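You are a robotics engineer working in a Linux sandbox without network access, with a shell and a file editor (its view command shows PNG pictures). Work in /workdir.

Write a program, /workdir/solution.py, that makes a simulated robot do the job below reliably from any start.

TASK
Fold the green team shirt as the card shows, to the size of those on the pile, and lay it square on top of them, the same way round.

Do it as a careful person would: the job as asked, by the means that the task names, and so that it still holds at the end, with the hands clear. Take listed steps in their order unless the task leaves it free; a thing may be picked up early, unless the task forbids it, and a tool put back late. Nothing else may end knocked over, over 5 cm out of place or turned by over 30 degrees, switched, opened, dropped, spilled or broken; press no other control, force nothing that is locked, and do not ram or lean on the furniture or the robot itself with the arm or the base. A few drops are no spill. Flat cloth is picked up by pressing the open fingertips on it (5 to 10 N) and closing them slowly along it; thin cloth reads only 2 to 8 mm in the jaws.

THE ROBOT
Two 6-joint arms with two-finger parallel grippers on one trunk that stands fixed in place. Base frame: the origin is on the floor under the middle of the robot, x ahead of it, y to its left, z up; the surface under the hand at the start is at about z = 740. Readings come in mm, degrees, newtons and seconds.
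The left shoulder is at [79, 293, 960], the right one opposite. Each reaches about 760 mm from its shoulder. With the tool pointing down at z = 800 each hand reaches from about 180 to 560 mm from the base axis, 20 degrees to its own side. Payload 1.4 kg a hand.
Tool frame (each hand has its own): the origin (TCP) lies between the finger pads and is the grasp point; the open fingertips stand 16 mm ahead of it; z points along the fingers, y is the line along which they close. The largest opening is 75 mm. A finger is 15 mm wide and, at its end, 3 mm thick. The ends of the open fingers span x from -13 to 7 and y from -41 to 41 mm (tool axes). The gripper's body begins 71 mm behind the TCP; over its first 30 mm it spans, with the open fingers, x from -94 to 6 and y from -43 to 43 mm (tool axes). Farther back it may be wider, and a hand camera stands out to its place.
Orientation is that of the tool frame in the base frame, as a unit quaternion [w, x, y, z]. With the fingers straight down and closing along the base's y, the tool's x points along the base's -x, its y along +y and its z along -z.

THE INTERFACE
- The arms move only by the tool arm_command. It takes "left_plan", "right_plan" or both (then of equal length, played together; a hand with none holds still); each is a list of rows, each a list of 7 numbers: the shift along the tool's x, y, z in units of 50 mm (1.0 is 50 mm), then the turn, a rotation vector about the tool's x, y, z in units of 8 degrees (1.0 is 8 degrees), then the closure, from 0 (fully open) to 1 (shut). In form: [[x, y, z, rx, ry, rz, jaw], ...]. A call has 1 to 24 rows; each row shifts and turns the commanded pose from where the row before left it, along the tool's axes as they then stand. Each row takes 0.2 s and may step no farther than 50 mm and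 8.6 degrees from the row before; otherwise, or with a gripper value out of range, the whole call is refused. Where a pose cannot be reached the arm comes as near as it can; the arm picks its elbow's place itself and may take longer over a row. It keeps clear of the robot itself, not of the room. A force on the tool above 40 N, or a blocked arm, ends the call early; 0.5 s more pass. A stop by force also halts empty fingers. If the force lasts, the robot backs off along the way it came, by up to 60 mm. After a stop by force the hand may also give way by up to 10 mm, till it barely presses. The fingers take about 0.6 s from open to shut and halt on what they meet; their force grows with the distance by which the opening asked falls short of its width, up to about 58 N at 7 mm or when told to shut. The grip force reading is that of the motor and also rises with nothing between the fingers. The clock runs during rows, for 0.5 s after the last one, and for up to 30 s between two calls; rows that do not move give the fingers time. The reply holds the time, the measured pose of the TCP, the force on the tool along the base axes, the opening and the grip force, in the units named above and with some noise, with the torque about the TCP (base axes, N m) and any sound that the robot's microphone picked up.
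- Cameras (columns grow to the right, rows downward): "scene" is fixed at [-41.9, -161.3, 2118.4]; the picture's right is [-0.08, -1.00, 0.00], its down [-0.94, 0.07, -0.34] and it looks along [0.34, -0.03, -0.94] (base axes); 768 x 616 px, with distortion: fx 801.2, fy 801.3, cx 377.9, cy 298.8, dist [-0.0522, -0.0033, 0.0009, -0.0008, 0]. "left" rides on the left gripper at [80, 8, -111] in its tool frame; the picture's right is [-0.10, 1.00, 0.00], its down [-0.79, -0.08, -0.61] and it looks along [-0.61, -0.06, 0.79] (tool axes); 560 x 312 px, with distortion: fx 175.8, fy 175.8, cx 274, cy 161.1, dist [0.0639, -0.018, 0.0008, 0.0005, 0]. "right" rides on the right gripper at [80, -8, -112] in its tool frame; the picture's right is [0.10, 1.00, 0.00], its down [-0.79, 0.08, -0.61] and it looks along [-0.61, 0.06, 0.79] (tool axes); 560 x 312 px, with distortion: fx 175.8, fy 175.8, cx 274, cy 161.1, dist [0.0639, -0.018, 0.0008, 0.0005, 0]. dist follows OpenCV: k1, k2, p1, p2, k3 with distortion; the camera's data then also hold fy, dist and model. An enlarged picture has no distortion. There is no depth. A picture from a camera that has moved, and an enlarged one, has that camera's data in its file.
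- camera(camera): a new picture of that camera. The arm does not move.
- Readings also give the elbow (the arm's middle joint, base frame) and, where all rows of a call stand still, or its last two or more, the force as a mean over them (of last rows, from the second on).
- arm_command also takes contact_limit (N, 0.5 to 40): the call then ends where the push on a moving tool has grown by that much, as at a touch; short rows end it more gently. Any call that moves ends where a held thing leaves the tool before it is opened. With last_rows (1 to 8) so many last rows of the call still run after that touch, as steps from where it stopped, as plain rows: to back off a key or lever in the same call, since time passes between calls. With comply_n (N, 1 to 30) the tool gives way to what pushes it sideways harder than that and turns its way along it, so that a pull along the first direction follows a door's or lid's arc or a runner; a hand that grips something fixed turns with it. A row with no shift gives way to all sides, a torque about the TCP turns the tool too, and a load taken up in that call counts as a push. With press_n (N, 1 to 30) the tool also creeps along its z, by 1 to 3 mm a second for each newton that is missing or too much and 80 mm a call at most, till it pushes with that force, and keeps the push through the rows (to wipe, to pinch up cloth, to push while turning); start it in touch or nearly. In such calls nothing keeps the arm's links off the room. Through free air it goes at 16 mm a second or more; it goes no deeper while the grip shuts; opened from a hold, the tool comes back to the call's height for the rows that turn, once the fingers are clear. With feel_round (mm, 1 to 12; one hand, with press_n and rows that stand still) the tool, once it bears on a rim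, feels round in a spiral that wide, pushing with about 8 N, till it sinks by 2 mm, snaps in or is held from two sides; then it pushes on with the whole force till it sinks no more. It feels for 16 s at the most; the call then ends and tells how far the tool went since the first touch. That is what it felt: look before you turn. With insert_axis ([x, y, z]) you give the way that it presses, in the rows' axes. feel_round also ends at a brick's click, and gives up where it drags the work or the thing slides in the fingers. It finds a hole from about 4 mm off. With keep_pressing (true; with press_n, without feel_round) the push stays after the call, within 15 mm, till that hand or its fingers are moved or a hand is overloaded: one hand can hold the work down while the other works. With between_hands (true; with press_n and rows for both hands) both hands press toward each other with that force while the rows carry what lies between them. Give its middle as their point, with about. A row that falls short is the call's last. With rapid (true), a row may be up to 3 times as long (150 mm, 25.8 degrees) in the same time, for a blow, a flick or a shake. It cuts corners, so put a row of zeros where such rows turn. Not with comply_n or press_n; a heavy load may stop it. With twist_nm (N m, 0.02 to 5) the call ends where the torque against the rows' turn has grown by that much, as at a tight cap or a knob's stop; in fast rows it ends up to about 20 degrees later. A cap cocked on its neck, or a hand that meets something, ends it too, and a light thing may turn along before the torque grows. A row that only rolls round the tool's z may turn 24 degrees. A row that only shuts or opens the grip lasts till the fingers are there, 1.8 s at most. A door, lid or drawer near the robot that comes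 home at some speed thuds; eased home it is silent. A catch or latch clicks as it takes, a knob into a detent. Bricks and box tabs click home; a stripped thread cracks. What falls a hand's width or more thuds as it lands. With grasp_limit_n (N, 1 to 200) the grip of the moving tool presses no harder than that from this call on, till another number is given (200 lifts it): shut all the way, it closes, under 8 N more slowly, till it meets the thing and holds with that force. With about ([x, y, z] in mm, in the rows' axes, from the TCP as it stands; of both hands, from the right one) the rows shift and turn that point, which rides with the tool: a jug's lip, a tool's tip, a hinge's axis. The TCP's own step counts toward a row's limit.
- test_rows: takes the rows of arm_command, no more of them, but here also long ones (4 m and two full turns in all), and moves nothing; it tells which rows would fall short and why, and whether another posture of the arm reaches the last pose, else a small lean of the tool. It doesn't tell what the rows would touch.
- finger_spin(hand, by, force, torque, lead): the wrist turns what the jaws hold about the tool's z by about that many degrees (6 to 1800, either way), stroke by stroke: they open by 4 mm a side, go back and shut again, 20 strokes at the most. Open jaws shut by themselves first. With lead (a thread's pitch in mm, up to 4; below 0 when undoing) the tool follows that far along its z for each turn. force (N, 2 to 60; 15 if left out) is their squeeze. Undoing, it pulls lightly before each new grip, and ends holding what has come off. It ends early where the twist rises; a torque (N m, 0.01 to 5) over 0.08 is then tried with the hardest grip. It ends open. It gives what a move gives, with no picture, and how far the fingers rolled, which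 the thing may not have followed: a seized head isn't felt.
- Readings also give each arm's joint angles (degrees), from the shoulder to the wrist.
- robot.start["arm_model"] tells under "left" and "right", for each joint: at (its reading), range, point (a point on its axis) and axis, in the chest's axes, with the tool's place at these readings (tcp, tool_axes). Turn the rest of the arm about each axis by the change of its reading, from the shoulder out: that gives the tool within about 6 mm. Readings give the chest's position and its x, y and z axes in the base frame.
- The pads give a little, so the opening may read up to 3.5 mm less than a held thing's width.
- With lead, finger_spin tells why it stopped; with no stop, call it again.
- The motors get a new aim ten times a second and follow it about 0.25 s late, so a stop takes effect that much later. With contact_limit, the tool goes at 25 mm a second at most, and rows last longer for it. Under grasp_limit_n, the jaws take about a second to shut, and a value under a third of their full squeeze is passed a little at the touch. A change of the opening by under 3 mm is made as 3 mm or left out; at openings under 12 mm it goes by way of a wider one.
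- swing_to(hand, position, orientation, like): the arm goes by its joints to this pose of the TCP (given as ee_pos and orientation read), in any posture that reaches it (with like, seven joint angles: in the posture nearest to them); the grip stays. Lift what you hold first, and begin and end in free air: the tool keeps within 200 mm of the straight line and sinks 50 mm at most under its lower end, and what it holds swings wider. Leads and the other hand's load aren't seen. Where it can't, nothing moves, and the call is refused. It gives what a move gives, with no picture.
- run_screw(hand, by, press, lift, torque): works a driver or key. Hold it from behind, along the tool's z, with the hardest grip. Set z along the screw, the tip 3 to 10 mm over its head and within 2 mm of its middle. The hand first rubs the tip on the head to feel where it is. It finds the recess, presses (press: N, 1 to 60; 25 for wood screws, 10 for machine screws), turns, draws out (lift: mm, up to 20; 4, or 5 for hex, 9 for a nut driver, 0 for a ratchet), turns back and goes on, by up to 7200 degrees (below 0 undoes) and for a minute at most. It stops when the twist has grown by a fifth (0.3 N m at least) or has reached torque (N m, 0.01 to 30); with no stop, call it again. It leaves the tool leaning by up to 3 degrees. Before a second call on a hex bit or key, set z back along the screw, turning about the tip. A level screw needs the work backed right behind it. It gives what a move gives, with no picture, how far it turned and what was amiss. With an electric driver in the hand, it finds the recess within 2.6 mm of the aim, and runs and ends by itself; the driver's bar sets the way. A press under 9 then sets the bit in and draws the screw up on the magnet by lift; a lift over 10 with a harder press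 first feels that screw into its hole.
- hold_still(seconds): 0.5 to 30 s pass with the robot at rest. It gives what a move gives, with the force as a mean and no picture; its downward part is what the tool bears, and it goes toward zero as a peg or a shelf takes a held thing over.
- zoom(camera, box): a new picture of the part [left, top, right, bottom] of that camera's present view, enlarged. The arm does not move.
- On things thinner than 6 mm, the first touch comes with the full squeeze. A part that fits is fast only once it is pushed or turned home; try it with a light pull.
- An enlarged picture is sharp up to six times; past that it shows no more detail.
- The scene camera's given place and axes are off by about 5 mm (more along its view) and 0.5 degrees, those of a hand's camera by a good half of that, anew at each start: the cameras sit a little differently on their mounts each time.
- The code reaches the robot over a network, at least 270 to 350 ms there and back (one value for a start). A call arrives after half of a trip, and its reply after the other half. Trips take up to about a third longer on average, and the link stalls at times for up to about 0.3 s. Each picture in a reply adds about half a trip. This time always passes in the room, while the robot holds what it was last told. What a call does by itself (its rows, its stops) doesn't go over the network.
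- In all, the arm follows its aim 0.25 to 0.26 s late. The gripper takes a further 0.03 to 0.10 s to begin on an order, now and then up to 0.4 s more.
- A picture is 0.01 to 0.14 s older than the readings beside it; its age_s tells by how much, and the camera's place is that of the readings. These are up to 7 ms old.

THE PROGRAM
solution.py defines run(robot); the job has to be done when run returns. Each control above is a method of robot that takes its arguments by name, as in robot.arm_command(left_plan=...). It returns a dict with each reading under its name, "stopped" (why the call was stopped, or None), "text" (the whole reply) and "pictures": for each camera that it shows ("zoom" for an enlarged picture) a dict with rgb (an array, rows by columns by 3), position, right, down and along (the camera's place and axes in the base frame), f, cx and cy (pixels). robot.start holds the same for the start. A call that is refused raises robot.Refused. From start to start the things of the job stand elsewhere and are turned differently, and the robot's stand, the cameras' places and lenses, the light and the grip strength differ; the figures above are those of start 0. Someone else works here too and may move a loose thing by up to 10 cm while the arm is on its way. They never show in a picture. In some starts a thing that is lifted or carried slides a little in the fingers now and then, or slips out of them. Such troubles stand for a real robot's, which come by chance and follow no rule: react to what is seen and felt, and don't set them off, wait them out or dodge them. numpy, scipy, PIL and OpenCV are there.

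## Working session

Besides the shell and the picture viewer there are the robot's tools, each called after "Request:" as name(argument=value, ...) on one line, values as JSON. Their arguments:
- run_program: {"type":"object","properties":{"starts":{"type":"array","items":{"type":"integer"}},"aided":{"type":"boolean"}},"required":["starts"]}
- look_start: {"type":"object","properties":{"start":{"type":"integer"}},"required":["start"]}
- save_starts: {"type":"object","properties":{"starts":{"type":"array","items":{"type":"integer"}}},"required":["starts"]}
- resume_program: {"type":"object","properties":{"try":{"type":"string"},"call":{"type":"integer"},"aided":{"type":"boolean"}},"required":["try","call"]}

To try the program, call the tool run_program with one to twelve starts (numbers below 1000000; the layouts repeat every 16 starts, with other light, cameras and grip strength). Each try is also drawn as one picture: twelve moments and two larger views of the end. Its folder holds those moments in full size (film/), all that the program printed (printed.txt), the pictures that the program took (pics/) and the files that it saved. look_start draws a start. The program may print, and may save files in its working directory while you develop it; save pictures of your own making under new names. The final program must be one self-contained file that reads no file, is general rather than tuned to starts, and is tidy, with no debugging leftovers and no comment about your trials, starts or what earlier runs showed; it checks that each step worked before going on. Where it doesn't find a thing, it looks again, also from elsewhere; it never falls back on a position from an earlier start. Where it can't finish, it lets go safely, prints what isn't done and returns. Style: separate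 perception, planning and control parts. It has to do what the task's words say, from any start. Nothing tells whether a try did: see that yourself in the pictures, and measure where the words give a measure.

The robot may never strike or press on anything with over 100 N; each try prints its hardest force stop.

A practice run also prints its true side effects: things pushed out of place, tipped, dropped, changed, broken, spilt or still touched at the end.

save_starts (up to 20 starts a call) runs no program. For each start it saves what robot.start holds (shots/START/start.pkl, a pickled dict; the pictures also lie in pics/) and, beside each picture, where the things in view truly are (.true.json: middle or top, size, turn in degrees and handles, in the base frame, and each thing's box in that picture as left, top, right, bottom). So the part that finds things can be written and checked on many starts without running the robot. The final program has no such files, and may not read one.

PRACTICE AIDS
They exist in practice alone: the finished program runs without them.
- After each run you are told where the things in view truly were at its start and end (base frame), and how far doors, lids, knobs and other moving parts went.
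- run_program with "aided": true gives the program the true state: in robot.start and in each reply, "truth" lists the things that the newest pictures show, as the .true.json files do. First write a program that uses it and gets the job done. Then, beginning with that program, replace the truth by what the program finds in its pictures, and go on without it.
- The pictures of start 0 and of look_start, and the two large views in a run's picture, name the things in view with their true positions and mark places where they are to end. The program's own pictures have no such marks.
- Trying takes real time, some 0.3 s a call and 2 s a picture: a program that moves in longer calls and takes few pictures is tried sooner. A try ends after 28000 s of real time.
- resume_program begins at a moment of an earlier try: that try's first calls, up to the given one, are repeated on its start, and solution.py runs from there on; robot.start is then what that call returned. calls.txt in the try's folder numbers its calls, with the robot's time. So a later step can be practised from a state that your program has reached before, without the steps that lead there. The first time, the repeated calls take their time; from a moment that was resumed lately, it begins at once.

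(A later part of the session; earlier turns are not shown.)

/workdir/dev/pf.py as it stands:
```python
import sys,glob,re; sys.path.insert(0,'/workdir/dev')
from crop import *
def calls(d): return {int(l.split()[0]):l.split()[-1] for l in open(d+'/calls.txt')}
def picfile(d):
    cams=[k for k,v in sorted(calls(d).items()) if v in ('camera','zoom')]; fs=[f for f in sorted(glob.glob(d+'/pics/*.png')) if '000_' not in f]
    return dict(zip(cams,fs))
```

```bash
cd /workdir && cat src/c_planning.py src/d_control.py
```

```text
# ---------------------------------------------------------------- planning

Pose = namedtuple("Pose", "position axes gap")
OPEN = 75.0
FOLDED = np.array([244.0, 215.0, 21.0])       # length, width, thickness
CORNERS = np.array([[1, 1], [1, -1], [-1, -1], [-1, 1]])
SHIRT_MIDDLE = np.array([255.0, 0.0])
ROOM = 8.0                                    # the margin that a path should keep


def fingertips(axes):
    """The tool point with which the ends of the fingers meet the table."""
    return stacked(-7 * np.clip(6 * axes[..., 2, 0], -1, 1), 0, 16)


def blades(axes):
    """The middle of the fingers' long edges, as a tool point."""
    return np.broadcast_to([-51.0, 0.0, -19.0], axes.shape[:-1])


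def placed(point, axes, gap=OPEN, touch=fingertips):
    return Pose(point - dot(axes, touch(axes)[..., None, :]), axes, gap)


def shifted(pose, shift=0.0, gap=None):
    return Pose(pose.position + shift, pose.axes, pose.gap if gap is None else gap)


def pressed(arm, pose, force, touch=fingertips):
    """The aim that holds a pose against the table with that force."""
    joints = arm.pressing(arm.joints(pose.position, pose.axes), touch(pose.axes), force)
    return Pose(*arm.pose(joints), pose.gap)


def line(a, b, rows):
    turn = turn_between(a.axes, b.axes)
    return [Pose(a.position + s * (b.position - a.position), a.axes @ turned(s * turn),
                 a.gap + s * (b.gap - a.gap)) for s in np.arange(1, rows + 1) / rows]


def rows_between(a, b, step=49.0, turn=8.5):
    return int(max(norm(a.position - b.position) / step,
                   norm(turn_between(a.axes, b.axes)) / turn)) + 1


def swing(arm, a, b, rows=None):
    """A path through free air along which the joints move evenly."""
    rows = rows or rows_between(a, b, 42, 7.5)
    first, last = arm.joints(a.position, a.axes), arm.joints(b.position, b.axes)
    return [Pose(*arm.pose(first + s * (last - first)), a.gap + s * (b.gap - a.gap))
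            for s in np.arange(1, rows + 1) / rows]


def room(arm, path):
    return arm.margin(np.array([p.position for p in path]), np.array([p.axes for p in path])).min()


def steer(arm, points, wish, leeway, touch=fingertips):
    """The angles nearest to the wished ones at which the arm follows the points.

    leeway gives a step and a number of steps for each of yaw, lean and roll.
    """
    points = np.atleast_2d(points)
    steps = np.stack(np.meshgrid(*[np.arange(-n, n + 1) for _, n in leeway]), -1).reshape(-1, 3)
    angles = np.broadcast_to(wish, points.shape)[:, None] + steps * [s for s, _ in leeway]
    poses = placed(points[:, None], orient(angles), touch=touch)
    cost = dot(steps, steps) + 30 * np.maximum(ROOM - arm.margin(poses.position, poses.axes), 0)
    total, before = cost[0], []
    if len(points) > 1:
        jump = 4.0 * norm(steps[:, None] - steps) ** 2
        for here in cost[1:]:
            before.append((total[:, None] + jump).argmin(0))
            total = (total[:, None] + jump).min(0) + here
    choice = [total.argmin()]
    for links in before[::-1]:
        choice.insert(0, links[choice[0]])
    return angles[np.arange(len(points)), choice]


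def follow(points, angles, gap=0.0, touch=fingertips):
    return [placed(p, axes, gap, touch) for p, axes in zip(points, orient(angles))]


class Grip:
    """A pinch: one finger stays at the point, the other gathers cloth up to it."""

    def __init__(self, arm, point, outward, angles, opening, touch=fingertips):
        self.arm, self.point, self.opening, self.touch = arm, point, opening, touch
        self.angles, self.axes = angles, orient(angles)
        self.outward = self.axes[:, 1] * np.sign(self.axes[:, 1] @ outward)

    def pose(self, height=0.0, gap=None):
        gap = self.opening if gap is None else gap
        level = self.outward * [1, 1, 0]
        lift = height + abs(self.outward[2]) * gap / 2
        return placed(self.point + level * gap / 2 + UP * lift, self.axes, gap, self.touch)

    def approach(self):
        return [self.pose(75), self.pose(50), self.pose(28)]

    def closing(self, force):
        start, end = (pressed(self.arm, self.pose(0, gap), force, self.touch)
                      for gap in (self.opening, 0))
        return (line(self.pose(28), self.pose(), 3) + line(self.pose(), start, 2) + [start]
                + line(start, end, 6) + [end] * 2)


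def letting_go(end, onward, sweep, back):
    """Open away from the cloth, brush its gathered edge out and rise."""
    across = end.axes[:, 1] * np.sign(end.axes[:, 1] @ onward)
    opened = shifted(end, 15 * across + UP * max(0, -30 * across[2]), 30.0)
    swept = shifted(opened, sweep * onward)
    return (line(end, opened, 2) + [opened] + line(opened, swept, 3)
            + line(swept, shifted(swept, back + 45 * UP), 2))


def arc(start, end, rise, rows):
    """Points of a half turn from start to end; rise is 1 for a half circle."""
    angle = np.linspace(0, np.pi, rows + 1)[:, None]
    return (start + (end - start) * (1 - np.cos(angle)) / 2
            + UP * rise * norm(end - start) / 2 * np.sin(angle))


Flip = namedtuple("Flip", "grip carry release room")


def plan_flip(arm, shirt, side, start, end, opening, wish, leeway, rise, sweep, rows, bow=0.0):
    """Pinch the shirt at (u, v) on one side and turn that part over, inward."""
    inward = -side * shirt.v
    here, there = shirt.at(start[0], side * start[1]), shirt.at(end[0], side * end[1], end[2])
    first, = steer(arm, here - inward * opening / 2, wish, leeway[:2] + [(1, 0)])
    last, = steer(arm, there + inward * (sweep + 12), [2 * shirt.yaw - first[0], wish[1], 20 * side], leeway)
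    grip = Grip(arm, here, -inward, first, opening)
    points = arc(here + 8 * UP, there, rise, rows) + bow * np.sin(np.linspace(0, np.pi, rows + 1))[:, None] * shirt.u
    carry = follow(points, np.linspace(first, last, rows + 1))
    outward = heading(bearing(there - BASE[arm.hand]))
    back = -35 * outward * (norm(there - BASE[arm.hand]) > 500)
    release = letting_go(carry[-1], inward, sweep, back)
    return Flip(grip, carry, release, room(arm, grip.approach() + [grip.pose()] + carry + release))


def plan_sleeve(arm, shirt, side):
    """Take a sleeve by its cuff and lay it across, the shirt's side with it."""
    return plan_flip(arm, shirt, side, (359, 231), (359 + TUNE.du, FOLDED[1] - 231 - TUNE.over, 18), 46,
                     (shirt.yaw + 25 * side, 8, 0), [(5, 5), (8, 6), (8, 6)], TUNE.rise, 35, 16, TUNE.bow)


def best_plan(planner, arms, shirt, side):
    """The plan for the arm on that side, or for the other if it has more room."""
    near, far = (planner(arms[hand], shirt, side) for hand in list(SIDE)[::side])
    return near if near.room >= min(far.room, ROOM - 2) else far


HEM_BITE = 32.0


def plan_hem_grips(arms, strip, across, lean):
    """Two pinches on the hem, the hands leaning apart to clear one another."""
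    grips = {}
    for hand, side in SIDE.items():
        point = strip.at(HEM_BITE, across[hand])
        angles, = steer(arms[hand], point - 24 * strip.u, (strip.yaw - 90 * side, lean, 0),
                        [(1, 0), (1, 0), (3, 8)])
        grips[hand] = Grip(arms[hand], point, -strip.u, angles, 48)
    return grips


def plan_hem_path(grips, strip, u, v, z):
    """Carry both pinches along a path of their midpoint, the hem taut between."""
    half = norm(grips["left"].point - grips["right"].point) / 2 + TUNE.taut * np.clip(np.maximum.accumulate(z) / 60, 0, 1)
    paths = {}
    for hand, grip in grips.items():
        points = strip.at(u, v + SIDE[hand] * half, z)
        paths[hand] = follow(points, steer(grip.arm, points, grip.angles * [1, 1, 0],
                                           [(1, 0), (1, 0), (4, 12)]))
    return paths


def hem_room(arms, shirt):
    grips = plan_hem_grips(arms, shirt, {"left": 80, "right": -80}, 22)
    return min(room(g.arm, g.approach() + [g.pose()]) for g in grips.values())


def plan_slide(arms, shirt, shift):
    """Draw the spread shirt along by a fingertip near its leading edge."""
    way = shift / norm(shift)
    start, span, _ = outline_sides(spread_outline())
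    rim = np.linspace(start, start + span, 30).reshape(-1, 2) - SHIRT_MIDDLE
    lead = rim[np.argmax(rim @ way / norm(rim))] * 0.85 + SHIRT_MIDDLE
    points = shirt.at(*np.linspace(lead, lead + shift, int(norm(shift) / 12) + 3).T)
    plans = []
    for arm in arms.values():
        yaw = bearing(points[0] - BASE[arm.hand])
        angles = max((steer(arm, p, (yaw, 5, 0), [(1, 0), (4, 12), (1, 0)])[0] for p in points[[0, -1]]),
                     key=lambda a: abs(a[1] - 5))
        path = follow(points, [angles] * len(points))
        plans.append((min(room(arm, path + [shifted(path[0], 70 * UP)]), ROOM) - abs(angles[1]) / 20, arm, path))
    return max(plans, key=lambda plan: plan[0])[1:]


def working_room(arms, shirt):
    """The least room that any pinch on the spread shirt would leave."""
    least = hem_room(arms, shirt) - 8
    for side in (-1, 1):
        if least > -4:
            least = min(least, best_plan(plan_sleeve, arms, shirt, side).room)
    return least


def choose_shift(arms, shirt):
    """The shortest slide (u, v) that brings the whole shirt within easy reach."""
    if working_room(arms, shirt) >= 2:
        return np.zeros(2)
    best = np.array([250.0, np.clip(shirt.origin[1], -60, 200)])
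    shifts = [shirt.uv(best + [x, y]) for x in (0, 12, -10) for y in (0, -25, 25)]
    rooms = [min(working_room(arms, shirt.moved(*s)), 3) - abs(s[1]) / 25 for s in shifts]
    return shifts[np.argmax(rooms)]


SPIN_GAIN = 0.73
HANG = 215.0


def plan_spin(arm, packet, goal):
    """Turn and shift the packet under the open fingertips; it lags the turn."""
    turn = wrap(goal.yaw - packet.yaw + 60) - 60
    turn = np.clip(turn / SPIN_GAIN, -200, 200)
    rows = int(max(abs(turn) / 8, norm(goal.origin - packet.origin) / 20)) + 3
    points = np.linspace(packet.at(0, 0, 8), goal.at(0, 0, 8), rows)
    yaws = bearing(points - BASE[arm.hand]).mean() + turn * np.linspace(-0.5, 0.5, rows)
    angles = steer(arm, points, stacked(yaws, 13, 0), [(1, 0), (3, 6), (3, 2)])
    return follow(points, angles, OPEN)


def clamp_angles(facing, sense, tip=0.0):
    """Blades level along an edge that faces that way; sense picks their direction."""
    return stacked(facing + 90 * sense, TUNE.lean, -sense * tip)


def plan_clamp(arm, packet, length, sense):
    """Take the packet's fold between the long edges of the fingers."""
    point = packet.at(TUNE.bite - length / 2, -sense * TUNE.cshift, TUNE.clampz)
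    opening = min(TUNE.bite + 20, OPEN)
    angles, = steer(arm, point - packet.u * opening / 2,
                    clamp_angles(packet.yaw + 180, sense, -TUNE.croll) + [0, TUNE.clean - TUNE.lean, 0],
                    [(3, 1), (1, 0), (3, 4)], blades)
    return Grip(arm, point, -packet.u, angles, opening, blades)


def clamp_room(arm, packet, length, sense):
    grip = plan_clamp(arm, packet, length, sense)
    return room(arm, grip.approach() + [grip.pose()])


def choose_turning_place(arm, packet, pile, sense):
    """Where to leave the packet: fold away from the arm, clear of pile and edge."""
    corners = CORNERS * FOLDED[:2] / 2
    rim = np.linspace(corners, np.roll(corners, 1, 0), 8).reshape(-1, 2)
    best = (np.inf, None)
    for x in range(365, 450, 15):
        for y in range(-100, 110, 15):
            for skew in (0, 8):
                goal = Frame((x, y), bearing(np.array([x, y, 0]) - BASE[arm.hand]) + 180 + skew * sense)
                gap = (abs(pile.uv(goal.at(*rim.T))) - FOLDED[:2] / 2).max(1).min()
                cost = norm(goal.origin - packet.origin) + 8 * max(55 - gap, 0)
                if cost < best[0]:
                    near = [goal.moved(-15, 0, t) for t in (-10, 10)]
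                    cost += 20 * max(ROOM - min(clamp_room(arm, f, FOLDED[0], sense) for f in near), 0)
                    best = min(best, (cost, goal), key=lambda b: b[0])
    return best[1]


def plan_lift(grip, packet, length, sense):
    """Peel the packet off the table from its fold, till it hangs free."""
    top = packet.at(length / 2 - 40, 0, HANG + 20)
    angle = np.linspace(0, np.pi / 2, 13)[:, None]
    span = top - grip.point
    points = grip.point + 8 * UP + span * ([1, 1, 0] * (1 - np.cos(angle)) + UP * np.sin(angle))
    wish = clamp_angles(packet.yaw + 180, sense)
    return follow(points, steer(grip.arm, points, wish, [(3, 5), (1, 0), (6, 4)], blades), 0, blades)


def lay_points(pile, length):
    """Down behind the pile, then forward over it so that the collar trails."""
    hang, share = HANG, np.linspace(0, 1, 17)
    far, near = FOLDED[0] / 2 + 25, TUNE.stop - FOLDED[0] / 2
    low = TUNE.z1 + (hang - 35 - TUNE.z1) * (1 - np.minimum(share / 0.9, 1) ** TUNE.ex)
    return (pile.at(np.r_[far, far, far + (near - far) * share], 0, np.r_[hang + 25, hang - 5, low]),
            np.r_[0, 0, share] * TUNE.tip)


def plan_lay(arm, start, facing, pile, length, sense):
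    """Carry the hanging packet round to the pile and lay it on; also the room left."""
    lay, tip = lay_points(pile, length)
    base, share = BASE[arm.hand], np.r_[0, 0, (1 - np.cos(np.linspace(0, np.pi, 17)[:-1])) / 2]
    ends = np.array([start, lay[0]]) - base
    carry = base + heading(np.interp(share, [0, 1], bearing(ends))) * np.interp(share, [0, 1], norm(ends[:, :2]))[:, None]
    carry[:, 2] = np.interp(np.arange(len(share)), [0, 4], [start[2], lay[0, 2]])
    facings = facing + wrap(pile.yaw - facing) * np.r_[share, np.ones(len(lay))]
    points = np.r_[carry, lay]
    angles = steer(arm, points, clamp_angles(facings, sense, np.r_[0 * share, tip]),
                   [(3, 5), (1, 0), (6, 12)], blades)
    path = follow(points, angles, 0, blades)
    wish = clamp_angles(pile.yaw, sense, TUNE.tip)
    return path[:len(carry) + 1], path[len(carry) + 1:], room(arm, path) - 0.05 * abs(wrap(angles[-8:] - wish)).mean(0) @ [4, 0, 1]


# ----------------------------------------------------------------- control

class Stopped(Exception):
    """A move ended early."""


def plan_rows(start, path):
    """The rows of arm_command that lead from a pose along a path."""
    return [[float(x) for x in (*a.axes.T @ (b.position - a.position) / 50,
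                                *turn_between(a.axes, b.axes) / 8,
                                np.clip(1 - b.gap / OPEN, 0, 1))]
            for a, b in zip([start] + path, path)]


class Body:
    """The robot's arms and cameras, driven in true poses rather than readings."""

    def __init__(self, robot):
        self.robot, self.state = robot, robot.start
        self.arms = {hand: Arm(hand) for hand in SIDE}
        self.aims = {hand: self._reading(hand) for hand in SIDE}
        self.cameras = {hand: HandCamera(self.arms[hand], self.aims[hand], self.state["pictures"][hand])
                        for hand in SIDE}
        self.cameras["scene"] = SceneCamera()

    def _reading(self, hand):
        w, x, y, z = self.state[hand + "_orientation"]
        return Pose(np.array(self.state[hand + "_ee_pos"], float),
                    Rotation.from_quat([x, y, z, w]).as_matrix(), self.opening(hand))

    def _true(self, hand, pose):
        return Pose(*self.arms[hand].pose(inverse(hand, pose.position, pose.axes)[0]), pose.gap)

    def _motor(self, hand, pose):
        return Pose(*forward(hand, self.arms[hand].joints(pose.position, pose.axes)), pose.gap)

    def aim(self, hand):
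        """Where the hand was last sent."""
        return self._true(hand, self.aims[hand])

    def pose(self, hand):
        """Where the hand has got to."""
        return self._true(hand, self._reading(hand))

    def opening(self, hand):
        return float(self.state[hand + "_opening"])

    def look(self, *names):
        return [View(self.cameras[name], self.robot.camera(camera=name)["pictures"][name])
                for name in names]

    def reaches(self, paths):
        """Whether the robot itself finds every pose of these paths in reach."""
        plans = {hand + "_plan": plan_rows(self.aims[hand], [self._motor(hand, p) for p in path])
                 for hand, path in paths.items()}
        return "fall short" not in self.robot.test_rows(**plans)["text"]

    def play(self, paths):
        """Run the hands' paths together; raise Stopped if they end early."""
        steps = {hand: [self.aims[hand]] for hand in paths}
        for k in range(max(map(len, paths.values()))):
            goals = {hand: self._motor(hand, path[min(k, len(path) - 1)]) for hand, path in paths.items()}
            rows = max(rows_between(steps[hand][-1], goals[hand]) for hand in paths)
            for hand in paths:
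                steps[hand] += line(steps[hand][-1], goals[hand], rows)
        count = len(steps[hand]) - 1
        for part in np.array_split(np.arange(1, count + 1), -(-count // 24)):
            parts = {hand: steps[hand][part[0]:part[-1] + 1] for hand in paths}
            self.state = self.robot.arm_command(
                **{hand + "_plan": plan_rows(self.aims[hand], parts[hand]) for hand in paths})
            self.aims.update({hand: parts[hand][-1] for hand in paths})
            if self.state["stopped"] or "short by" in self.state["text"]:
                for hand in paths:
                    self.aims[hand] = self._reading(hand)._replace(gap=self.aims[hand].gap)
                raise Stopped(self.state["stopped"] or "a pose was out of reach")

    def swings(self, goals):
        """Paths of equal length that take the hands to these poses."""
        rows = max(rows_between(self.aim(hand), goal, 42, 7.5) for hand, goal in goals.items())
        return {hand: swing(self.arms[hand], self.aim(hand), goal, rows) for hand, goal in goals.items()}

    def go(self, goals):
        self.play(self.swings(goals))

    def hover(self, grips):
        """Bring the opened fingers to just above their pinches."""
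        paths = self.swings({grip.arm.hand: grip.approach()[0] for grip in grips})
        self.play({grip.arm.hand: paths[grip.arm.hand] + grip.approach() for grip in grips})

    def pinch(self, grips, force):
        """Press the open fingers down and close them; whether each holds cloth."""
        self.play({grip.arm.hand: grip.closing(force) for grip in grips})
        return all(self.holds(grip.arm.hand) for grip in grips)

    def holds(self, hand):
        return self.opening(hand) > 0.9

    def let_go(self, hands):
        """Open where the hands are, and lift them clear."""
        paths = {}
        for hand in hands:
            here = self.pose(hand)
            opened = shifted(here, 3 * UP, max(here.gap, 40.0))
            clear = shifted(opened, UP * max(TABLE + 170 - here.position[2], 0))
            inward = -heading(bearing(clear.position - BASE[hand]))
            for _ in range(12):
                if inverse(hand, clear.position, clear.axes)[1] < 12:
                    clear = shifted(clear, 8 * inward)
            paths[hand] = [opened] * 4 + line(opened, clear, 6)
        self.play(paths)
```

```bash
cd /workdir && cat src/e_job.py dev/tune.py dev/hooks.py dev/x2.py dev/build.sh dev/ed.py
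```

```text
# ----------------------------------------------------------------- the job

SURVEY = [                  # x, y, z, yaw, lean, roll of the left hand; mirrored
    (310, 240, 990, -15, -12, 0), (400, 150, 890, 25, 5, -15), (470, 150, 880, -80, 18, 12),
    (330, 170, 900, -85, -10, 0), (300, 230, 970, -45, 25, -14), (390, 260, 985, 10, 12, 18),
    (320, 140, 875, -10, -15, 10), (300, 300, 1000, 25, -20, 0),
]
PARK = {hand: Pose(np.array([300.0, 480.0 * s, 980.0]), orient((20 * s, 10, 0)), OPEN)
        for hand, s in SIDE.items()}
PILE_PRINT = np.array([-34.0, 1.0])           # the disc from a piled shirt's middle
TRIES = 3


class Job:
    def __init__(self, robot):
        self.body = Body(robot)
        self.arms = self.body.arms
        self.pile = None

    # Looking

    def look(self, *names):
        """New views, with the pile left out of what counts as the shirt."""
        return self.without_pile(self.body.look(*names))

    def without_pile(self, views):
        corners = CORNERS * (FOLDED[:2] / 2 + 22)
        for view in views:
            view.hide([self.pile.at(u, v, z) for u, v in corners for z in (5, TABLE - self.pile.origin[2])])
        return views

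    def look_from(self, spots, scene=True, gap=OPEN):
        """Send hands to a point each, at about the given angles, and look."""
        goals = {}
        for hand, (point, wish) in spots.items():
            angles, = steer(self.arms[hand], point, wish, [(10, 3), (6, 6), (8, 4)])
            goals[hand] = placed(point, orient(angles), gap)
        self.body.go(goals)
        return self.body.look(*goals, *["scene"] * scene)

    def find_pile(self, views):
        """Take the pile's place from the print on its top shirt, if that shows."""
        near, radius = (self.pile.origin, 170) if self.pile else ((400, 0), 900)
        top = self.pile.origin[2] if self.pile else TABLE + 3 * FOLDED[2]
        mark = locate_print(views, top, near, radius)
        if mark:
            top = TABLE + FOLDED[2] * max(round((mark.origin[2] - TABLE) / FOLDED[2]), 1)
            mark = locate_print(views, top, near, radius, doubt=0.5)
        if mark:
            self.pile = mark.moved(*-PILE_PRINT)
        return mark is not None

    def survey(self):
        """Find the spread shirt and the pile, and the errors of arms and cameras."""
        for attempt in range(TRIES):
            views = []
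            for x, y, z, yaw, lean, roll in SURVEY:
                views += self.look_from({hand: (np.array([x + 15 * attempt, y * s, z - 16]), (yaw * s, lean, roll * s))
                                         for hand, s in SIDE.items()}, scene=False)
            self.body.go(PARK)
            views += self.body.look("scene", *SIDE)
            self.pile = None
            if not self.find_pile(views):
                continue
            rough, _ = search(cloth_map(self.without_pile(views), RIM), spread_outline(),
                              np.arange(-180, 180, 6), (300, 0), 450)
            shirt = fit_outline(views, rough, spread_outline, calibrate=True,
                                gates=(35, 28, 22, 17, 13, 10, 7, 5, 4, 4)).frame
            self.find_pile(views)
            if max(mismatch([view], shirt, spread_outline(), RIM)[0] for view in views[:-3]) < 25:
                return shirt
        raise GiveUp("I did not find the spread shirt and the pile")

    def refind(self, views, frame, shape, size=(), leeway=(), height=RIM, turn=15, radius=120):
        """Fit an outline anew near where it was last known to lie."""
        rough, _ = search(cloth_map(views, height), shape(size),
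                          frame.yaw + np.arange(-turn, turn + 1, 3), frame.origin, radius)
        return fit_outline(views, rough, shape, size, leeway, height)

    def find_spread(self, shirt):
        views = self.look_from({hand: (shirt.at(110, 150 * s, 230), (shirt.yaw - 20 * s, -5, 0))
                                for hand, s in SIDE.items()})
        return self.refind(self.without_pile(views), shirt, spread_outline).frame

    # Steps

    def bring_within_reach(self, shirt):
        for _ in range(TRIES):
            shift = choose_shift(self.arms, shirt)
            if not shift.any():
                break
            arm, path = plan_slide(self.arms, shirt, shift)
            self.stroke(arm, path, 6)
            shirt = self.find_spread(shirt.moved(*shift))
        return shirt

    def stroke(self, arm, path, force):
        """Press the fingertips on the cloth and draw them along a path."""
        first, last = path[0], shifted(path[-1], 4 * UP)
        above = shifted(first, 70 * UP)
        self.body.go({arm.hand: above, OTHER[arm.hand]: PARK[OTHER[arm.hand]]})
        down = [pressed(arm, pose, force) for pose in path]
        self.body.play({arm.hand: line(above, first, 4) + line(first, down[0], 2) + down + down[-1:]
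                        + line(down[-1], last, 2) + line(last, shifted(last, 70 * UP), 3)})

    def flip(self, plan):
        """Pinch part of the shirt, turn it over and let it go."""
        hand = plan.grip.arm.hand
        self.body.go({OTHER[hand]: PARK[OTHER[hand]]})
        self.body.hover([plan.grip])
        if not self.body.pinch([plan.grip], TUNE.force):
            raise GiveUp("the fingers took no cloth")
        self.body.play({hand: line(self.body.aim(hand), plan.carry[0], 2) + plan.carry[1:] + plan.release})

    def fold_sides(self, shirt):
        for side in (1, -1):
            self.flip(best_plan(plan_sleeve, self.arms, shirt, side))
        return self.find_strip(shirt)

    def find_strip(self, shirt):
        views = self.look_from({hand: (shirt.at(130, 140 * s, 215), (shirt.yaw - 25 * s, -5, 0))
                                for hand, s in SIDE.items()})
        views += self.look_from({hand: (shirt.at(70, 135 * s, 140), (shirt.yaw - 90 * s, 22, 0))
                                 for hand, s in SIDE.items()}, scene=False)
        return fit_outline(self.without_pile(views), shirt, strip_outline, [FOLDED[1] / 2] * 4, [25] * 4,
                           TABLE + 9, (30, 22, 15, 10, 7, 6))

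    def take_hem(self, strip):
        across = {"left": strip.size[0] - TUNE.inset, "right": TUNE.inset - strip.size[2]}
        for lean in (19, 22, 25, 28, 32):
            grips = plan_hem_grips(self.arms, strip.frame, across, lean)
            if self.body.reaches({hand: [shifted(pose, -8 * SIDE[hand] * strip.frame.v)
                                         for pose in (g.pose(75), g.pose(28), g.pose(), g.pose(8, 0))] + [g.pose(TUNE.H, 0)]
                                  for hand, g in grips.items()}):
                break
        self.body.hover(grips.values())
        if not self.body.pinch(grips.values(), TUNE.hforce):
            raise GiveUp("the fingers did not take the hem")
        return grips

    def fold_hem(self, strip):
        grips = self.take_hem(strip)
        frame = strip.frame
        middle = frame.uv((grips["left"].point + grips["right"].point) / 2)[1]
        lifted = (265 - frame.origin[0]) / frame.u[0]
        share = np.linspace(0, 1, 12)
        self.body.play(plan_hem_path(grips, frame, HEM_BITE + (lifted - HEM_BITE) * share,
                                     middle, 8 + (TUNE.H - 8) * share))
        views = self.look("scene", *SIDE)
        drawn = frame.moved(lifted + 552 - TUNE.H - 481)
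        top = fit_outline(views, drawn, lambda _: collar_outline(strip.size), height=TABLE + 5,
                          gates=(35, 25, 18, 12, 8, 6)).frame
        end, aside = frame.uv(top.at(TUNE.uend - HEM_BITE, 0))
        fold, hang = frame.uv(top.at(498 - FOLDED[0] + 10, 0))[0], FOLDED[0] - HEM_BITE - 10
        angle = np.linspace(0, np.pi / 2, 13)
        u = np.r_[lifted, (lifted + fold) / 2, fold + (end - fold) * np.sin(angle), end + 15 + TUNE.hsweep]
        z = np.r_[TUNE.H, (TUNE.H + hang) / 2, TUNE.hz1 + (hang - TUNE.hz1) * np.cos(angle), TUNE.hz1]
        paths = plan_hem_path(grips, frame, u, np.linspace(middle, aside + (strip.size[1] - strip.size[3]) / 2, len(u)), z)
        self.body.play({hand: path[:-1] for hand, path in paths.items()})
        D.snap(self, "hem laid", top, top.at(400, 0), 170)
        for hand, (*_, last, swept) in paths.items():
            swept, opened = shifted(swept, gap=30.0), shifted(last, 15 * frame.u, 30.0)
            paths[hand] = (line(last, opened, 2) + [opened] + line(opened, swept, 3)
                           + line(swept, shifted(swept, 50 * UP - 30 * frame.u), 2))
        self.body.play(paths)
        D.snap(self, "hem free", top, top.at(400, 0), 170)
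        return self.find_packet(top.moved(498 - FOLDED[0] / 2), FOLDED[:2], 9)

    def find_packet(self, guess, size, turn):
        x, y, _ = guess.origin
        views = self.look_from({hand: (np.array([x - 40, y + 135 * s, TABLE + 190]), (-55 * s, 0, 0))
                                for hand, s in SIDE.items()})
        return self.refind(self.without_pile(views), guess, packet_outline, size, (15, 15), TABLE + 13, turn, 90)

    def check_pile(self):
        """Look at the pile from close by."""
        views = []
        for u, v, z, yaw in ((-40, 70, 170, -35), (-20, -30, 130, 25)):
            point = self.pile.at(u, v, z)
            point[0] = max(point[0], 300)
            views += self.look_from({"right": (point, (bearing(point - BASE["right"]) + yaw, -28, 0))}, scene=not views)
        if not self.find_pile(views):
            raise GiveUp("I lost sight of the pile")

    def turn_packet(self, packet, sense):
        goal = choose_turning_place(self.arms["right"], packet.frame, self.pile, sense)
        for _ in range(TRIES):
            paths = {arm: plan_spin(arm, packet.frame, goal) for arm in self.arms.values()}
            arm = max(paths, key=lambda a: min(room(a, paths[a] + [shifted(paths[a][0], 70 * UP)]), ROOM) - SIDE[a.hand] / 2)
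            self.stroke(arm, paths[arm], TUNE.spinforce)
            packet = self.find_packet(goal, packet.size, 36)
            if (abs(wrap(packet.frame.yaw - goal.yaw)) < 30
                    and clamp_room(self.arms["right"], packet.frame, packet.size[0], sense) > 3):
                return packet
        raise GiveUp("the packet did not turn round")

    def choose_sense(self):
        arm = self.arms["right"]
        return max((1, -1), key=lambda sense: sense + plan_lay(
            arm, np.array([330.0, -100.0, 985.0]), 40, self.pile, FOLDED[0], sense)[2])

    def lay_on_pile(self, packet, sense):
        arm, length = self.arms["right"], packet.size[0]
        self.body.go({"left": PARK["left"]})
        self.check_pile()
        grip = plan_clamp(arm, packet.frame, length, sense)
        self.body.go({"right": shifted(grip.pose(130), 60 * packet.frame.u)})
        self.body.hover([grip])
        if not self.body.pinch([grip], TUNE.cforce):
            raise GiveUp("the fingers did not take the packet")
        D.snap(self, "clamped", packet.frame, packet.frame.at(-50, 0), 150, "right")
        lift = plan_lift(grip, packet.frame, length, sense)
        start = lift[-1].position + lift[-1].axes @ blades(lift[-1].axes)
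        self.body.play({"right": line(self.body.aim("right"), lift[0], 2) + lift[1:]})
        self.look_from({"left": (start + 230 * heading(packet.frame.yaw + 180) - 30 * UP, (packet.frame.yaw + 10, 25, 0))}, scene=False)
        D.snap(self, "hanging", packet.frame, start - 90 * UP, 170, "right")
        self.body.go({"left": PARK["left"]})
        carry, lay, _ = plan_lay(arm, start, packet.frame.yaw + 180, self.pile, length, sense)
        self.body.play({"right": carry})
        self.body.play({"right": lay})
        D.snap(self, "laid", self.pile, self.pile.at(0, 0, 20), 170)
        self.settle()
        D.snap(self, "settled", self.pile, self.pile.at(0, 0, 20), 170)
        self.release()
        D.snap(self, "released", self.pile, self.pile.at(0, 0, 20), 170, "right")

    def laid_print(self, views):
        return locate_print(views, self.pile.origin[2] + 30, self.pile.origin, 150, 6)

    def settle(self):
        """Draw the held packet on till its print lies where it belongs."""
        for _ in range(2):
            mark = self.laid_print(self.body.look("right", "scene"))
            if not mark:
                return
            off = self.pile.uv(mark.origin) - TUNE.mark
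            shift = self.pile.at(np.clip(-off[0], -45, 0), np.clip(-off[1], -15, 15)) - self.pile.origin
            if norm(shift) < 4:
                return
            here = self.body.aim("right")
            for share in (1, 0.8, 0.6, 0.4, 0.2, 0):
                if room(self.arms["right"], [shifted(here, share * shift)]) > 1:
                    break
            self.body.play({"right": line(here, shifted(here, share * shift), 5)})

    def release(self):
        arm, end = self.arms["right"], self.body.aim("right")
        across = end.axes[:, 1] * np.sign(end.axes[:, 1] @ self.pile.u)
        opened = shifted(end, 12 * across, 25.0)
        away = 25 * np.cross(across, np.cross(UP, across)) - 10 * self.pile.u
        for share in (1, 0.7, 0.5, 0.3, 0):
            out = shifted(opened, share * away)
            if room(arm, [out]) > 2:
                break
        up = shifted(out, 70 * UP + 15 * self.pile.u)
        while inverse("right", up.position, up.axes)[1] < 8:
            up = shifted(up, -4 * heading(bearing(up.position - BASE["right"])))
        self.body.play({"right": line(end, opened, 2) + [opened] + line(opened, out, 3) + line(out, up, 3)})

    def check_result(self):
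        views = []
        for u, v, z, yaw in ((-50, -40, 150, 30), (-40, 70, 170, -35)):
            point = self.pile.at(u, v, z)
            point[0] = max(point[0], 290)
            views += self.look_from({"right": (point, (bearing(point - BASE["right"]) + yaw, -20, 0))}, scene=False, gap=0)
        self.body.go({"right": Pose(np.array([330.0, 0.0, 1000.0]), orient((30, 10, 0)), OPEN)})
        D.snap(self, "end", self.pile, self.pile.at(0, 0, 0), 170)
        return self.laid_print(views + self.body.look("scene"))

    def do(self):
        shirt = self.bring_within_reach(self.survey())
        packet = self.fold_hem(self.fold_sides(shirt))
        sense = self.choose_sense()
        self.lay_on_pile(self.turn_packet(packet, sense), sense)
        self.check_result()


def run(robot):
    job = Job(robot)
    try:
        job.do()
    except (GiveUp, Stopped) as trouble:
        print("Not done:", trouble)
        job.body.let_go(SIDE)
from types import SimpleNamespace
TUNE=SimpleNamespace(du=4,over=0,rise=.4,bow=0,cg=24,cu=18,cdu=0,cover=0,crise=.8,csweep=22,taut=8,corner=True,inset=27,hforce=5,
  lean=-39.5,clean=-40.5,croll=0,cshift=0,bite=34,clampz=6,stop=30,z1=20,ex=1.4,tip=15,cforce=8,force=6,H=270,uend=475,hsweep=30,hz1=32,spinforce=6,mark=(-22,0))
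import os,re,time,builtins,pickle,traceback,json
np.set_printoptions(precision=1,suppress=True,linewidth=220)
_m=re.search(r'start(\d+)',os.getcwd()); START=int(_m.group(1)) if _m else int(os.environ.get('START',0))
def log(*a):
    with open('log.txt','a') as f: builtins.print(*a,file=f)
T0=time.time(); D=SimpleNamespace(n=0,truth=None,pile=None,job=None,pics=[],npic=0)
def angles_of(R):
    e=Rotation.from_matrix(R*[-1,1,-1]).as_euler('ZXY',degrees=True); return np.round([e[0],-e[2],e[1]],1)
def true_frame(t):
    o=np.array(t['own_corners'])[:,:2]; o=(o[0]+o[1])/2; return Frame(o,bearing(np.array(t['neck'][:2])-o))
def local(F,t,key='own_corners'):
    return str([[*np.round(F.uv(p)).astype(int).tolist(),int(p[2]-F.origin[2])] for p in t[key]+[t['neck']]]).replace(' ','')+' top %d'%(t['top_z']-F.origin[2])
class Proxy:
    def __init__(s,r): s.r=r; s.start=r.start; s.Refused=getattr(r,'Refused',Exception); s.note(r.start)
    def note(s,r):
        for t in r.get('truth') or []:
            if t['name']=='green team shirt': D.truth=t
            if 'folded' in t['name'] and t['centre'][2]>785: D.pile=Frame(t['centre'],t['yaw']+90,802)
    def arm_command(s,**k):
        r=s.r.arm_command(**k); D.n+=1
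        if r['stopped'] or 'short' in r['text']: log('   STOP',r['stopped'],[l for l in r['text'].split('\n') if 'short' in l])
        return r
    def camera(s,**k):
        r=s.r.camera(**k); D.n+=1; s.note(r); D.pics.append((D.n,k['camera'])); return r
    def zoom(s,**k):
        r=s.r.zoom(**k); D.n+=1; s.note(r); return r
    def test_rows(s,**k):
        r=s.r.test_rows(**k); D.n+=1; log('   test',r['text'][:170].replace('\n',' ')); return r
_play=Body.play
def play(s,paths):
    try: _play(s,paths)
    finally:
        for h in paths:
            c,m,r=s.aim(h),s.pose(h),s.state
            log(f"  c{D.n} t={r['time']} rt={time.time()-T0:.0f} {h} n={len(paths[h])} room={room(s.arms[h],paths[h]):.0f} at={m.position.round()} {angles_of(m.axes).round()} err={m.position-c.position} F={r[h+'_ft_force']} op={r[h+'_opening']}")
Body.play=play
def show(x):
    if isinstance(x,Fit): return f'{x.frame} size {x.size} doubt {x.doubt} support {x.support}'
    if isinstance(x,Frame): return str(x)+' z %.0f'%x.origin[2]
    return str(x)[:80]
def trace(name):
    f=getattr(Job,name)
    def g(s,*a,**k):
        n0=D.n; t0=time.process_time(); r=f(s,*a,**k); log(f'{name} c{n0}-{D.n} cpu {time.process_time()-t0:.1f} ->',show(r))
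        if name in ('find_pile','check_pile'): log('    pile',s.pile and show(s.pile),'| true',D.pile)
        if D.truth and isinstance(r,(Fit,Frame)):
            F=r.frame if isinstance(r,Fit) else r
            if name in('laid_print','check_result'): log('    print at',s.pile.uv(F.origin),round(wrap(F.yaw-s.pile.yaw),1),'true',local(D.pile,D.truth,'corners'),local(D.pile,D.truth))
            else: log('    true own',local(F,D.truth),'corners',local(F,D.truth,'corners'))
        if name=='survey':
            log('    errors',*[c.error for c in s.body.cameras.values()])
        pickle.dump(dict(n=D.n,aims={h:tuple(v) for h,v in s.body.aims.items()},errors={h:c.error for h,c in s.body.cameras.items()},
            mounts={h:(s.body.cameras[h].offset,s.body.cameras[h].axes) for h in SIDE},pile=s.pile and (s.pile.origin,s.pile.yaw)),open('state.pkl','wb'))
        return r
    setattr(Job,name,g)
for _n in 'survey find_pile find_spread flip find_strip take_hem find_packet check_pile choose_sense laid_print check_result'.split():
    if hasattr(Job,_n): trace(_n)
_fit=fit_outline
def fit_outline(views,frame,*a,**k):
    r=_fit(views,frame,*a,**k); log('   fit',len(views),'views; from',frame,'->',show(r)); return r
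_mis=mismatch
def mismatch(views,*a,**k):
    r=_mis(views,*a,**k)
    if len(views)>1 or r[0]>8: log('   mismatch',len(views),np.round(r))
    return r
_run=run
def run(robot):
    try: _run(Proxy(robot))
    except Exception: log(traceback.format_exc()); builtins.print(traceback.format_exc()[-400:])

def _snap(job,name,F,point,half,*cams):
    pic=job.body.robot.start['pictures']['scene']; o=np.array(pic['position']); l=(point-o)@picture_axes(pic); c=l[:2]/l[2]; c=c*(1+pic['dist'][0]*(c@c))*pic['f']+[pic['cx'],pic['cy']]; h=half*pic['f']/l[2]
    H,W=pic['rgb'].shape[:2]; c=np.clip(c,h+1,[W-h-1,H-h-1])
    for cam in cams: job.body.look(cam)
    job.body.robot.zoom(camera='scene',box=[int(c[0]-h),int(c[1]-h),int(c[0]+h),int(c[1]+h)])
    log('  snap',name,'c%d'%D.n,*(['own',local(F,D.truth),'corners',local(F,D.truth,'corners')] if D.truth else []))
D.snap=_snap
PLAN={0:(52,-39,8,0,0),1:(52,-42,8,0,0),3:(63,-39,8,0,0),4:(63,-42,8,0,0),5:(52,-40.5,4,0,0),6:(63,-40.5,4,0,0),8:(52,-40.5,13,0,0),9:(63,-40.5,13,0,0),
 10:(57,-40.5,8,7,0),12:(57,-40.5,8,13,0),14:(57,-44,8,0,0),15:(57,-40.5,8,0,12)}
_v=PLAN.get(START%16,PLAN[0]); TUNE.__dict__.update(zip('bite clean cforce croll cshift'.split(),_v)); log('VARIANT',_v)
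TUNE.uend=466; TUNE.hsweep=(30,15)[START%2]; TUNE.taut=10
#!/bin/bash
cd /workdir; cat src/[a-e]_*.py dev/tune.py dev/hooks.py "$@" > solution.py; python -c "import ast;ast.parse(open('solution.py').read())"
A,B,P,C,J=['/workdir/src/'+n for n in ('a_geometry.py','b_perception.py','c_planning.py','d_control.py','e_job.py')]; T='/workdir/dev/tune.py'
def sub(f,a,b):
    s=open(f).read(); assert s.count(a)==1,(f,a,s.count(a)); open(f,'w').write(s.replace(a,b))
def between(f,a,z,b):
    s=open(f).read(); i=s.index(a); k=s.index(z,i) if z else len(s); open(f,'w').write(s[:i]+b+s[k:])
```

```bash
cd /workdir && cat dev/zs.py dev/trace.py && ls runs | tail -14 && python dev/zs.py 014 hem_free,clamped,hanging:left,laid,end 300 176 177 181 184
```

```text
"""python zs.py run names(comma) W k... : zoom snaps by name; name:cam for a hand picture just before it"""
import sys; sys.path.insert(0,'/workdir/dev')
from pf import *
run,names,W=sys.argv[1],sys.argv[2].split(','),int(sys.argv[3]); ims=[]
for k in sys.argv[4:]:
    d=f'runs/{run}_start{k}'; L=open(d+'/log.txt').read(); pf=picfile(d); v=(re.findall('VARIANT (.*)',L) or [''])[0]
    for n in names:
        n,_,cam=n.replace('_',' ').partition(':'); n,_,i=n.partition('#'); m=re.findall('snap '+n+r' c(\d+)',L); i=int(i or -1)
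        if not m or i>=len(m): ims.append(Image.new('RGB',(W,W))); continue
        c=int(m[i]); f=[f for q,f in pf.items() if q<=c and (cam or 'zoom') in f][-1]; im=Image.open(f).convert('RGB')
        if cam: im=im.crop((110,0,450,312))
        im=Image.fromarray((255*(np.array(im)/255.)**.7).astype(np.uint8)).resize((W,W),Image.BICUBIC); ImageDraw.Draw(im).text((4,4),f'{k} {n} {v}',fill=(255,0,0)); ims.append(im)
sheet(ims,len(names))
"""per step: neck and hem-centre offsets against the axis of the fold"""
import sys,re,numpy as np
run=sys.argv[1]
for k in sys.argv[2:]:
    L=open(f'runs/{run}_start{k}/log.txt').read().split('\n'); print('==',k,[l for l in L if 'VARIANT' in l][:1])
    for i,l in enumerate(L):
        m=re.search(r'own (\S+) top (\d+) corners (\S+)',l)
        if not m: continue
        name=(l.split(' c')[0].strip() if 'snap' in l else L[i-1].split()[0])[-12:]
        if name in('survey','find_spread','settled','released'): continue
        o=np.array(eval(m.group(1)),float); c=np.array(eval(m.group(3)),float)[:4]; n=o[4]; h=o[:2].mean(0); f=c[np.argsort(c[:,0])[:2]]; f=f[np.argsort(f[:,1])]
        if name=='hanging': print(f'  {name:12s} neck v {n[1]:4.0f} z {n[2]:4.0f} | hem v {h[1]:4.0f} {o[:2,1]} z {o[:2,2]} u {n[0]:.0f} {o[:2,0]}'); continue
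        d=f[1]-f[0]; e=np.array([d[1],-d[0]])/np.hypot(*d[:2]); w=np.array([-e[1],e[0]]); fc=f.mean(0)[:2]; q=lambda p:np.array([(p[:2]-fc)@e,(p[:2]-fc)@w]).round().astype(int)
        print(f'  {name:12s} end {fc.round()} yaw {np.degrees(np.arctan2(e[1],e[0])):5.1f} w {np.hypot(*d[:2]):4.0f} | neck {q(n)} hem mid {q(h)} corners {q(o[0])} {q(o[1])} top {m.group(2)}')
012_start16
013_start17
014_start176
014_start177
014_start179
014_start180
014_start181
014_start182
014_start184
014_start185
014_start186
014_start188
014_start190
014_start191
```

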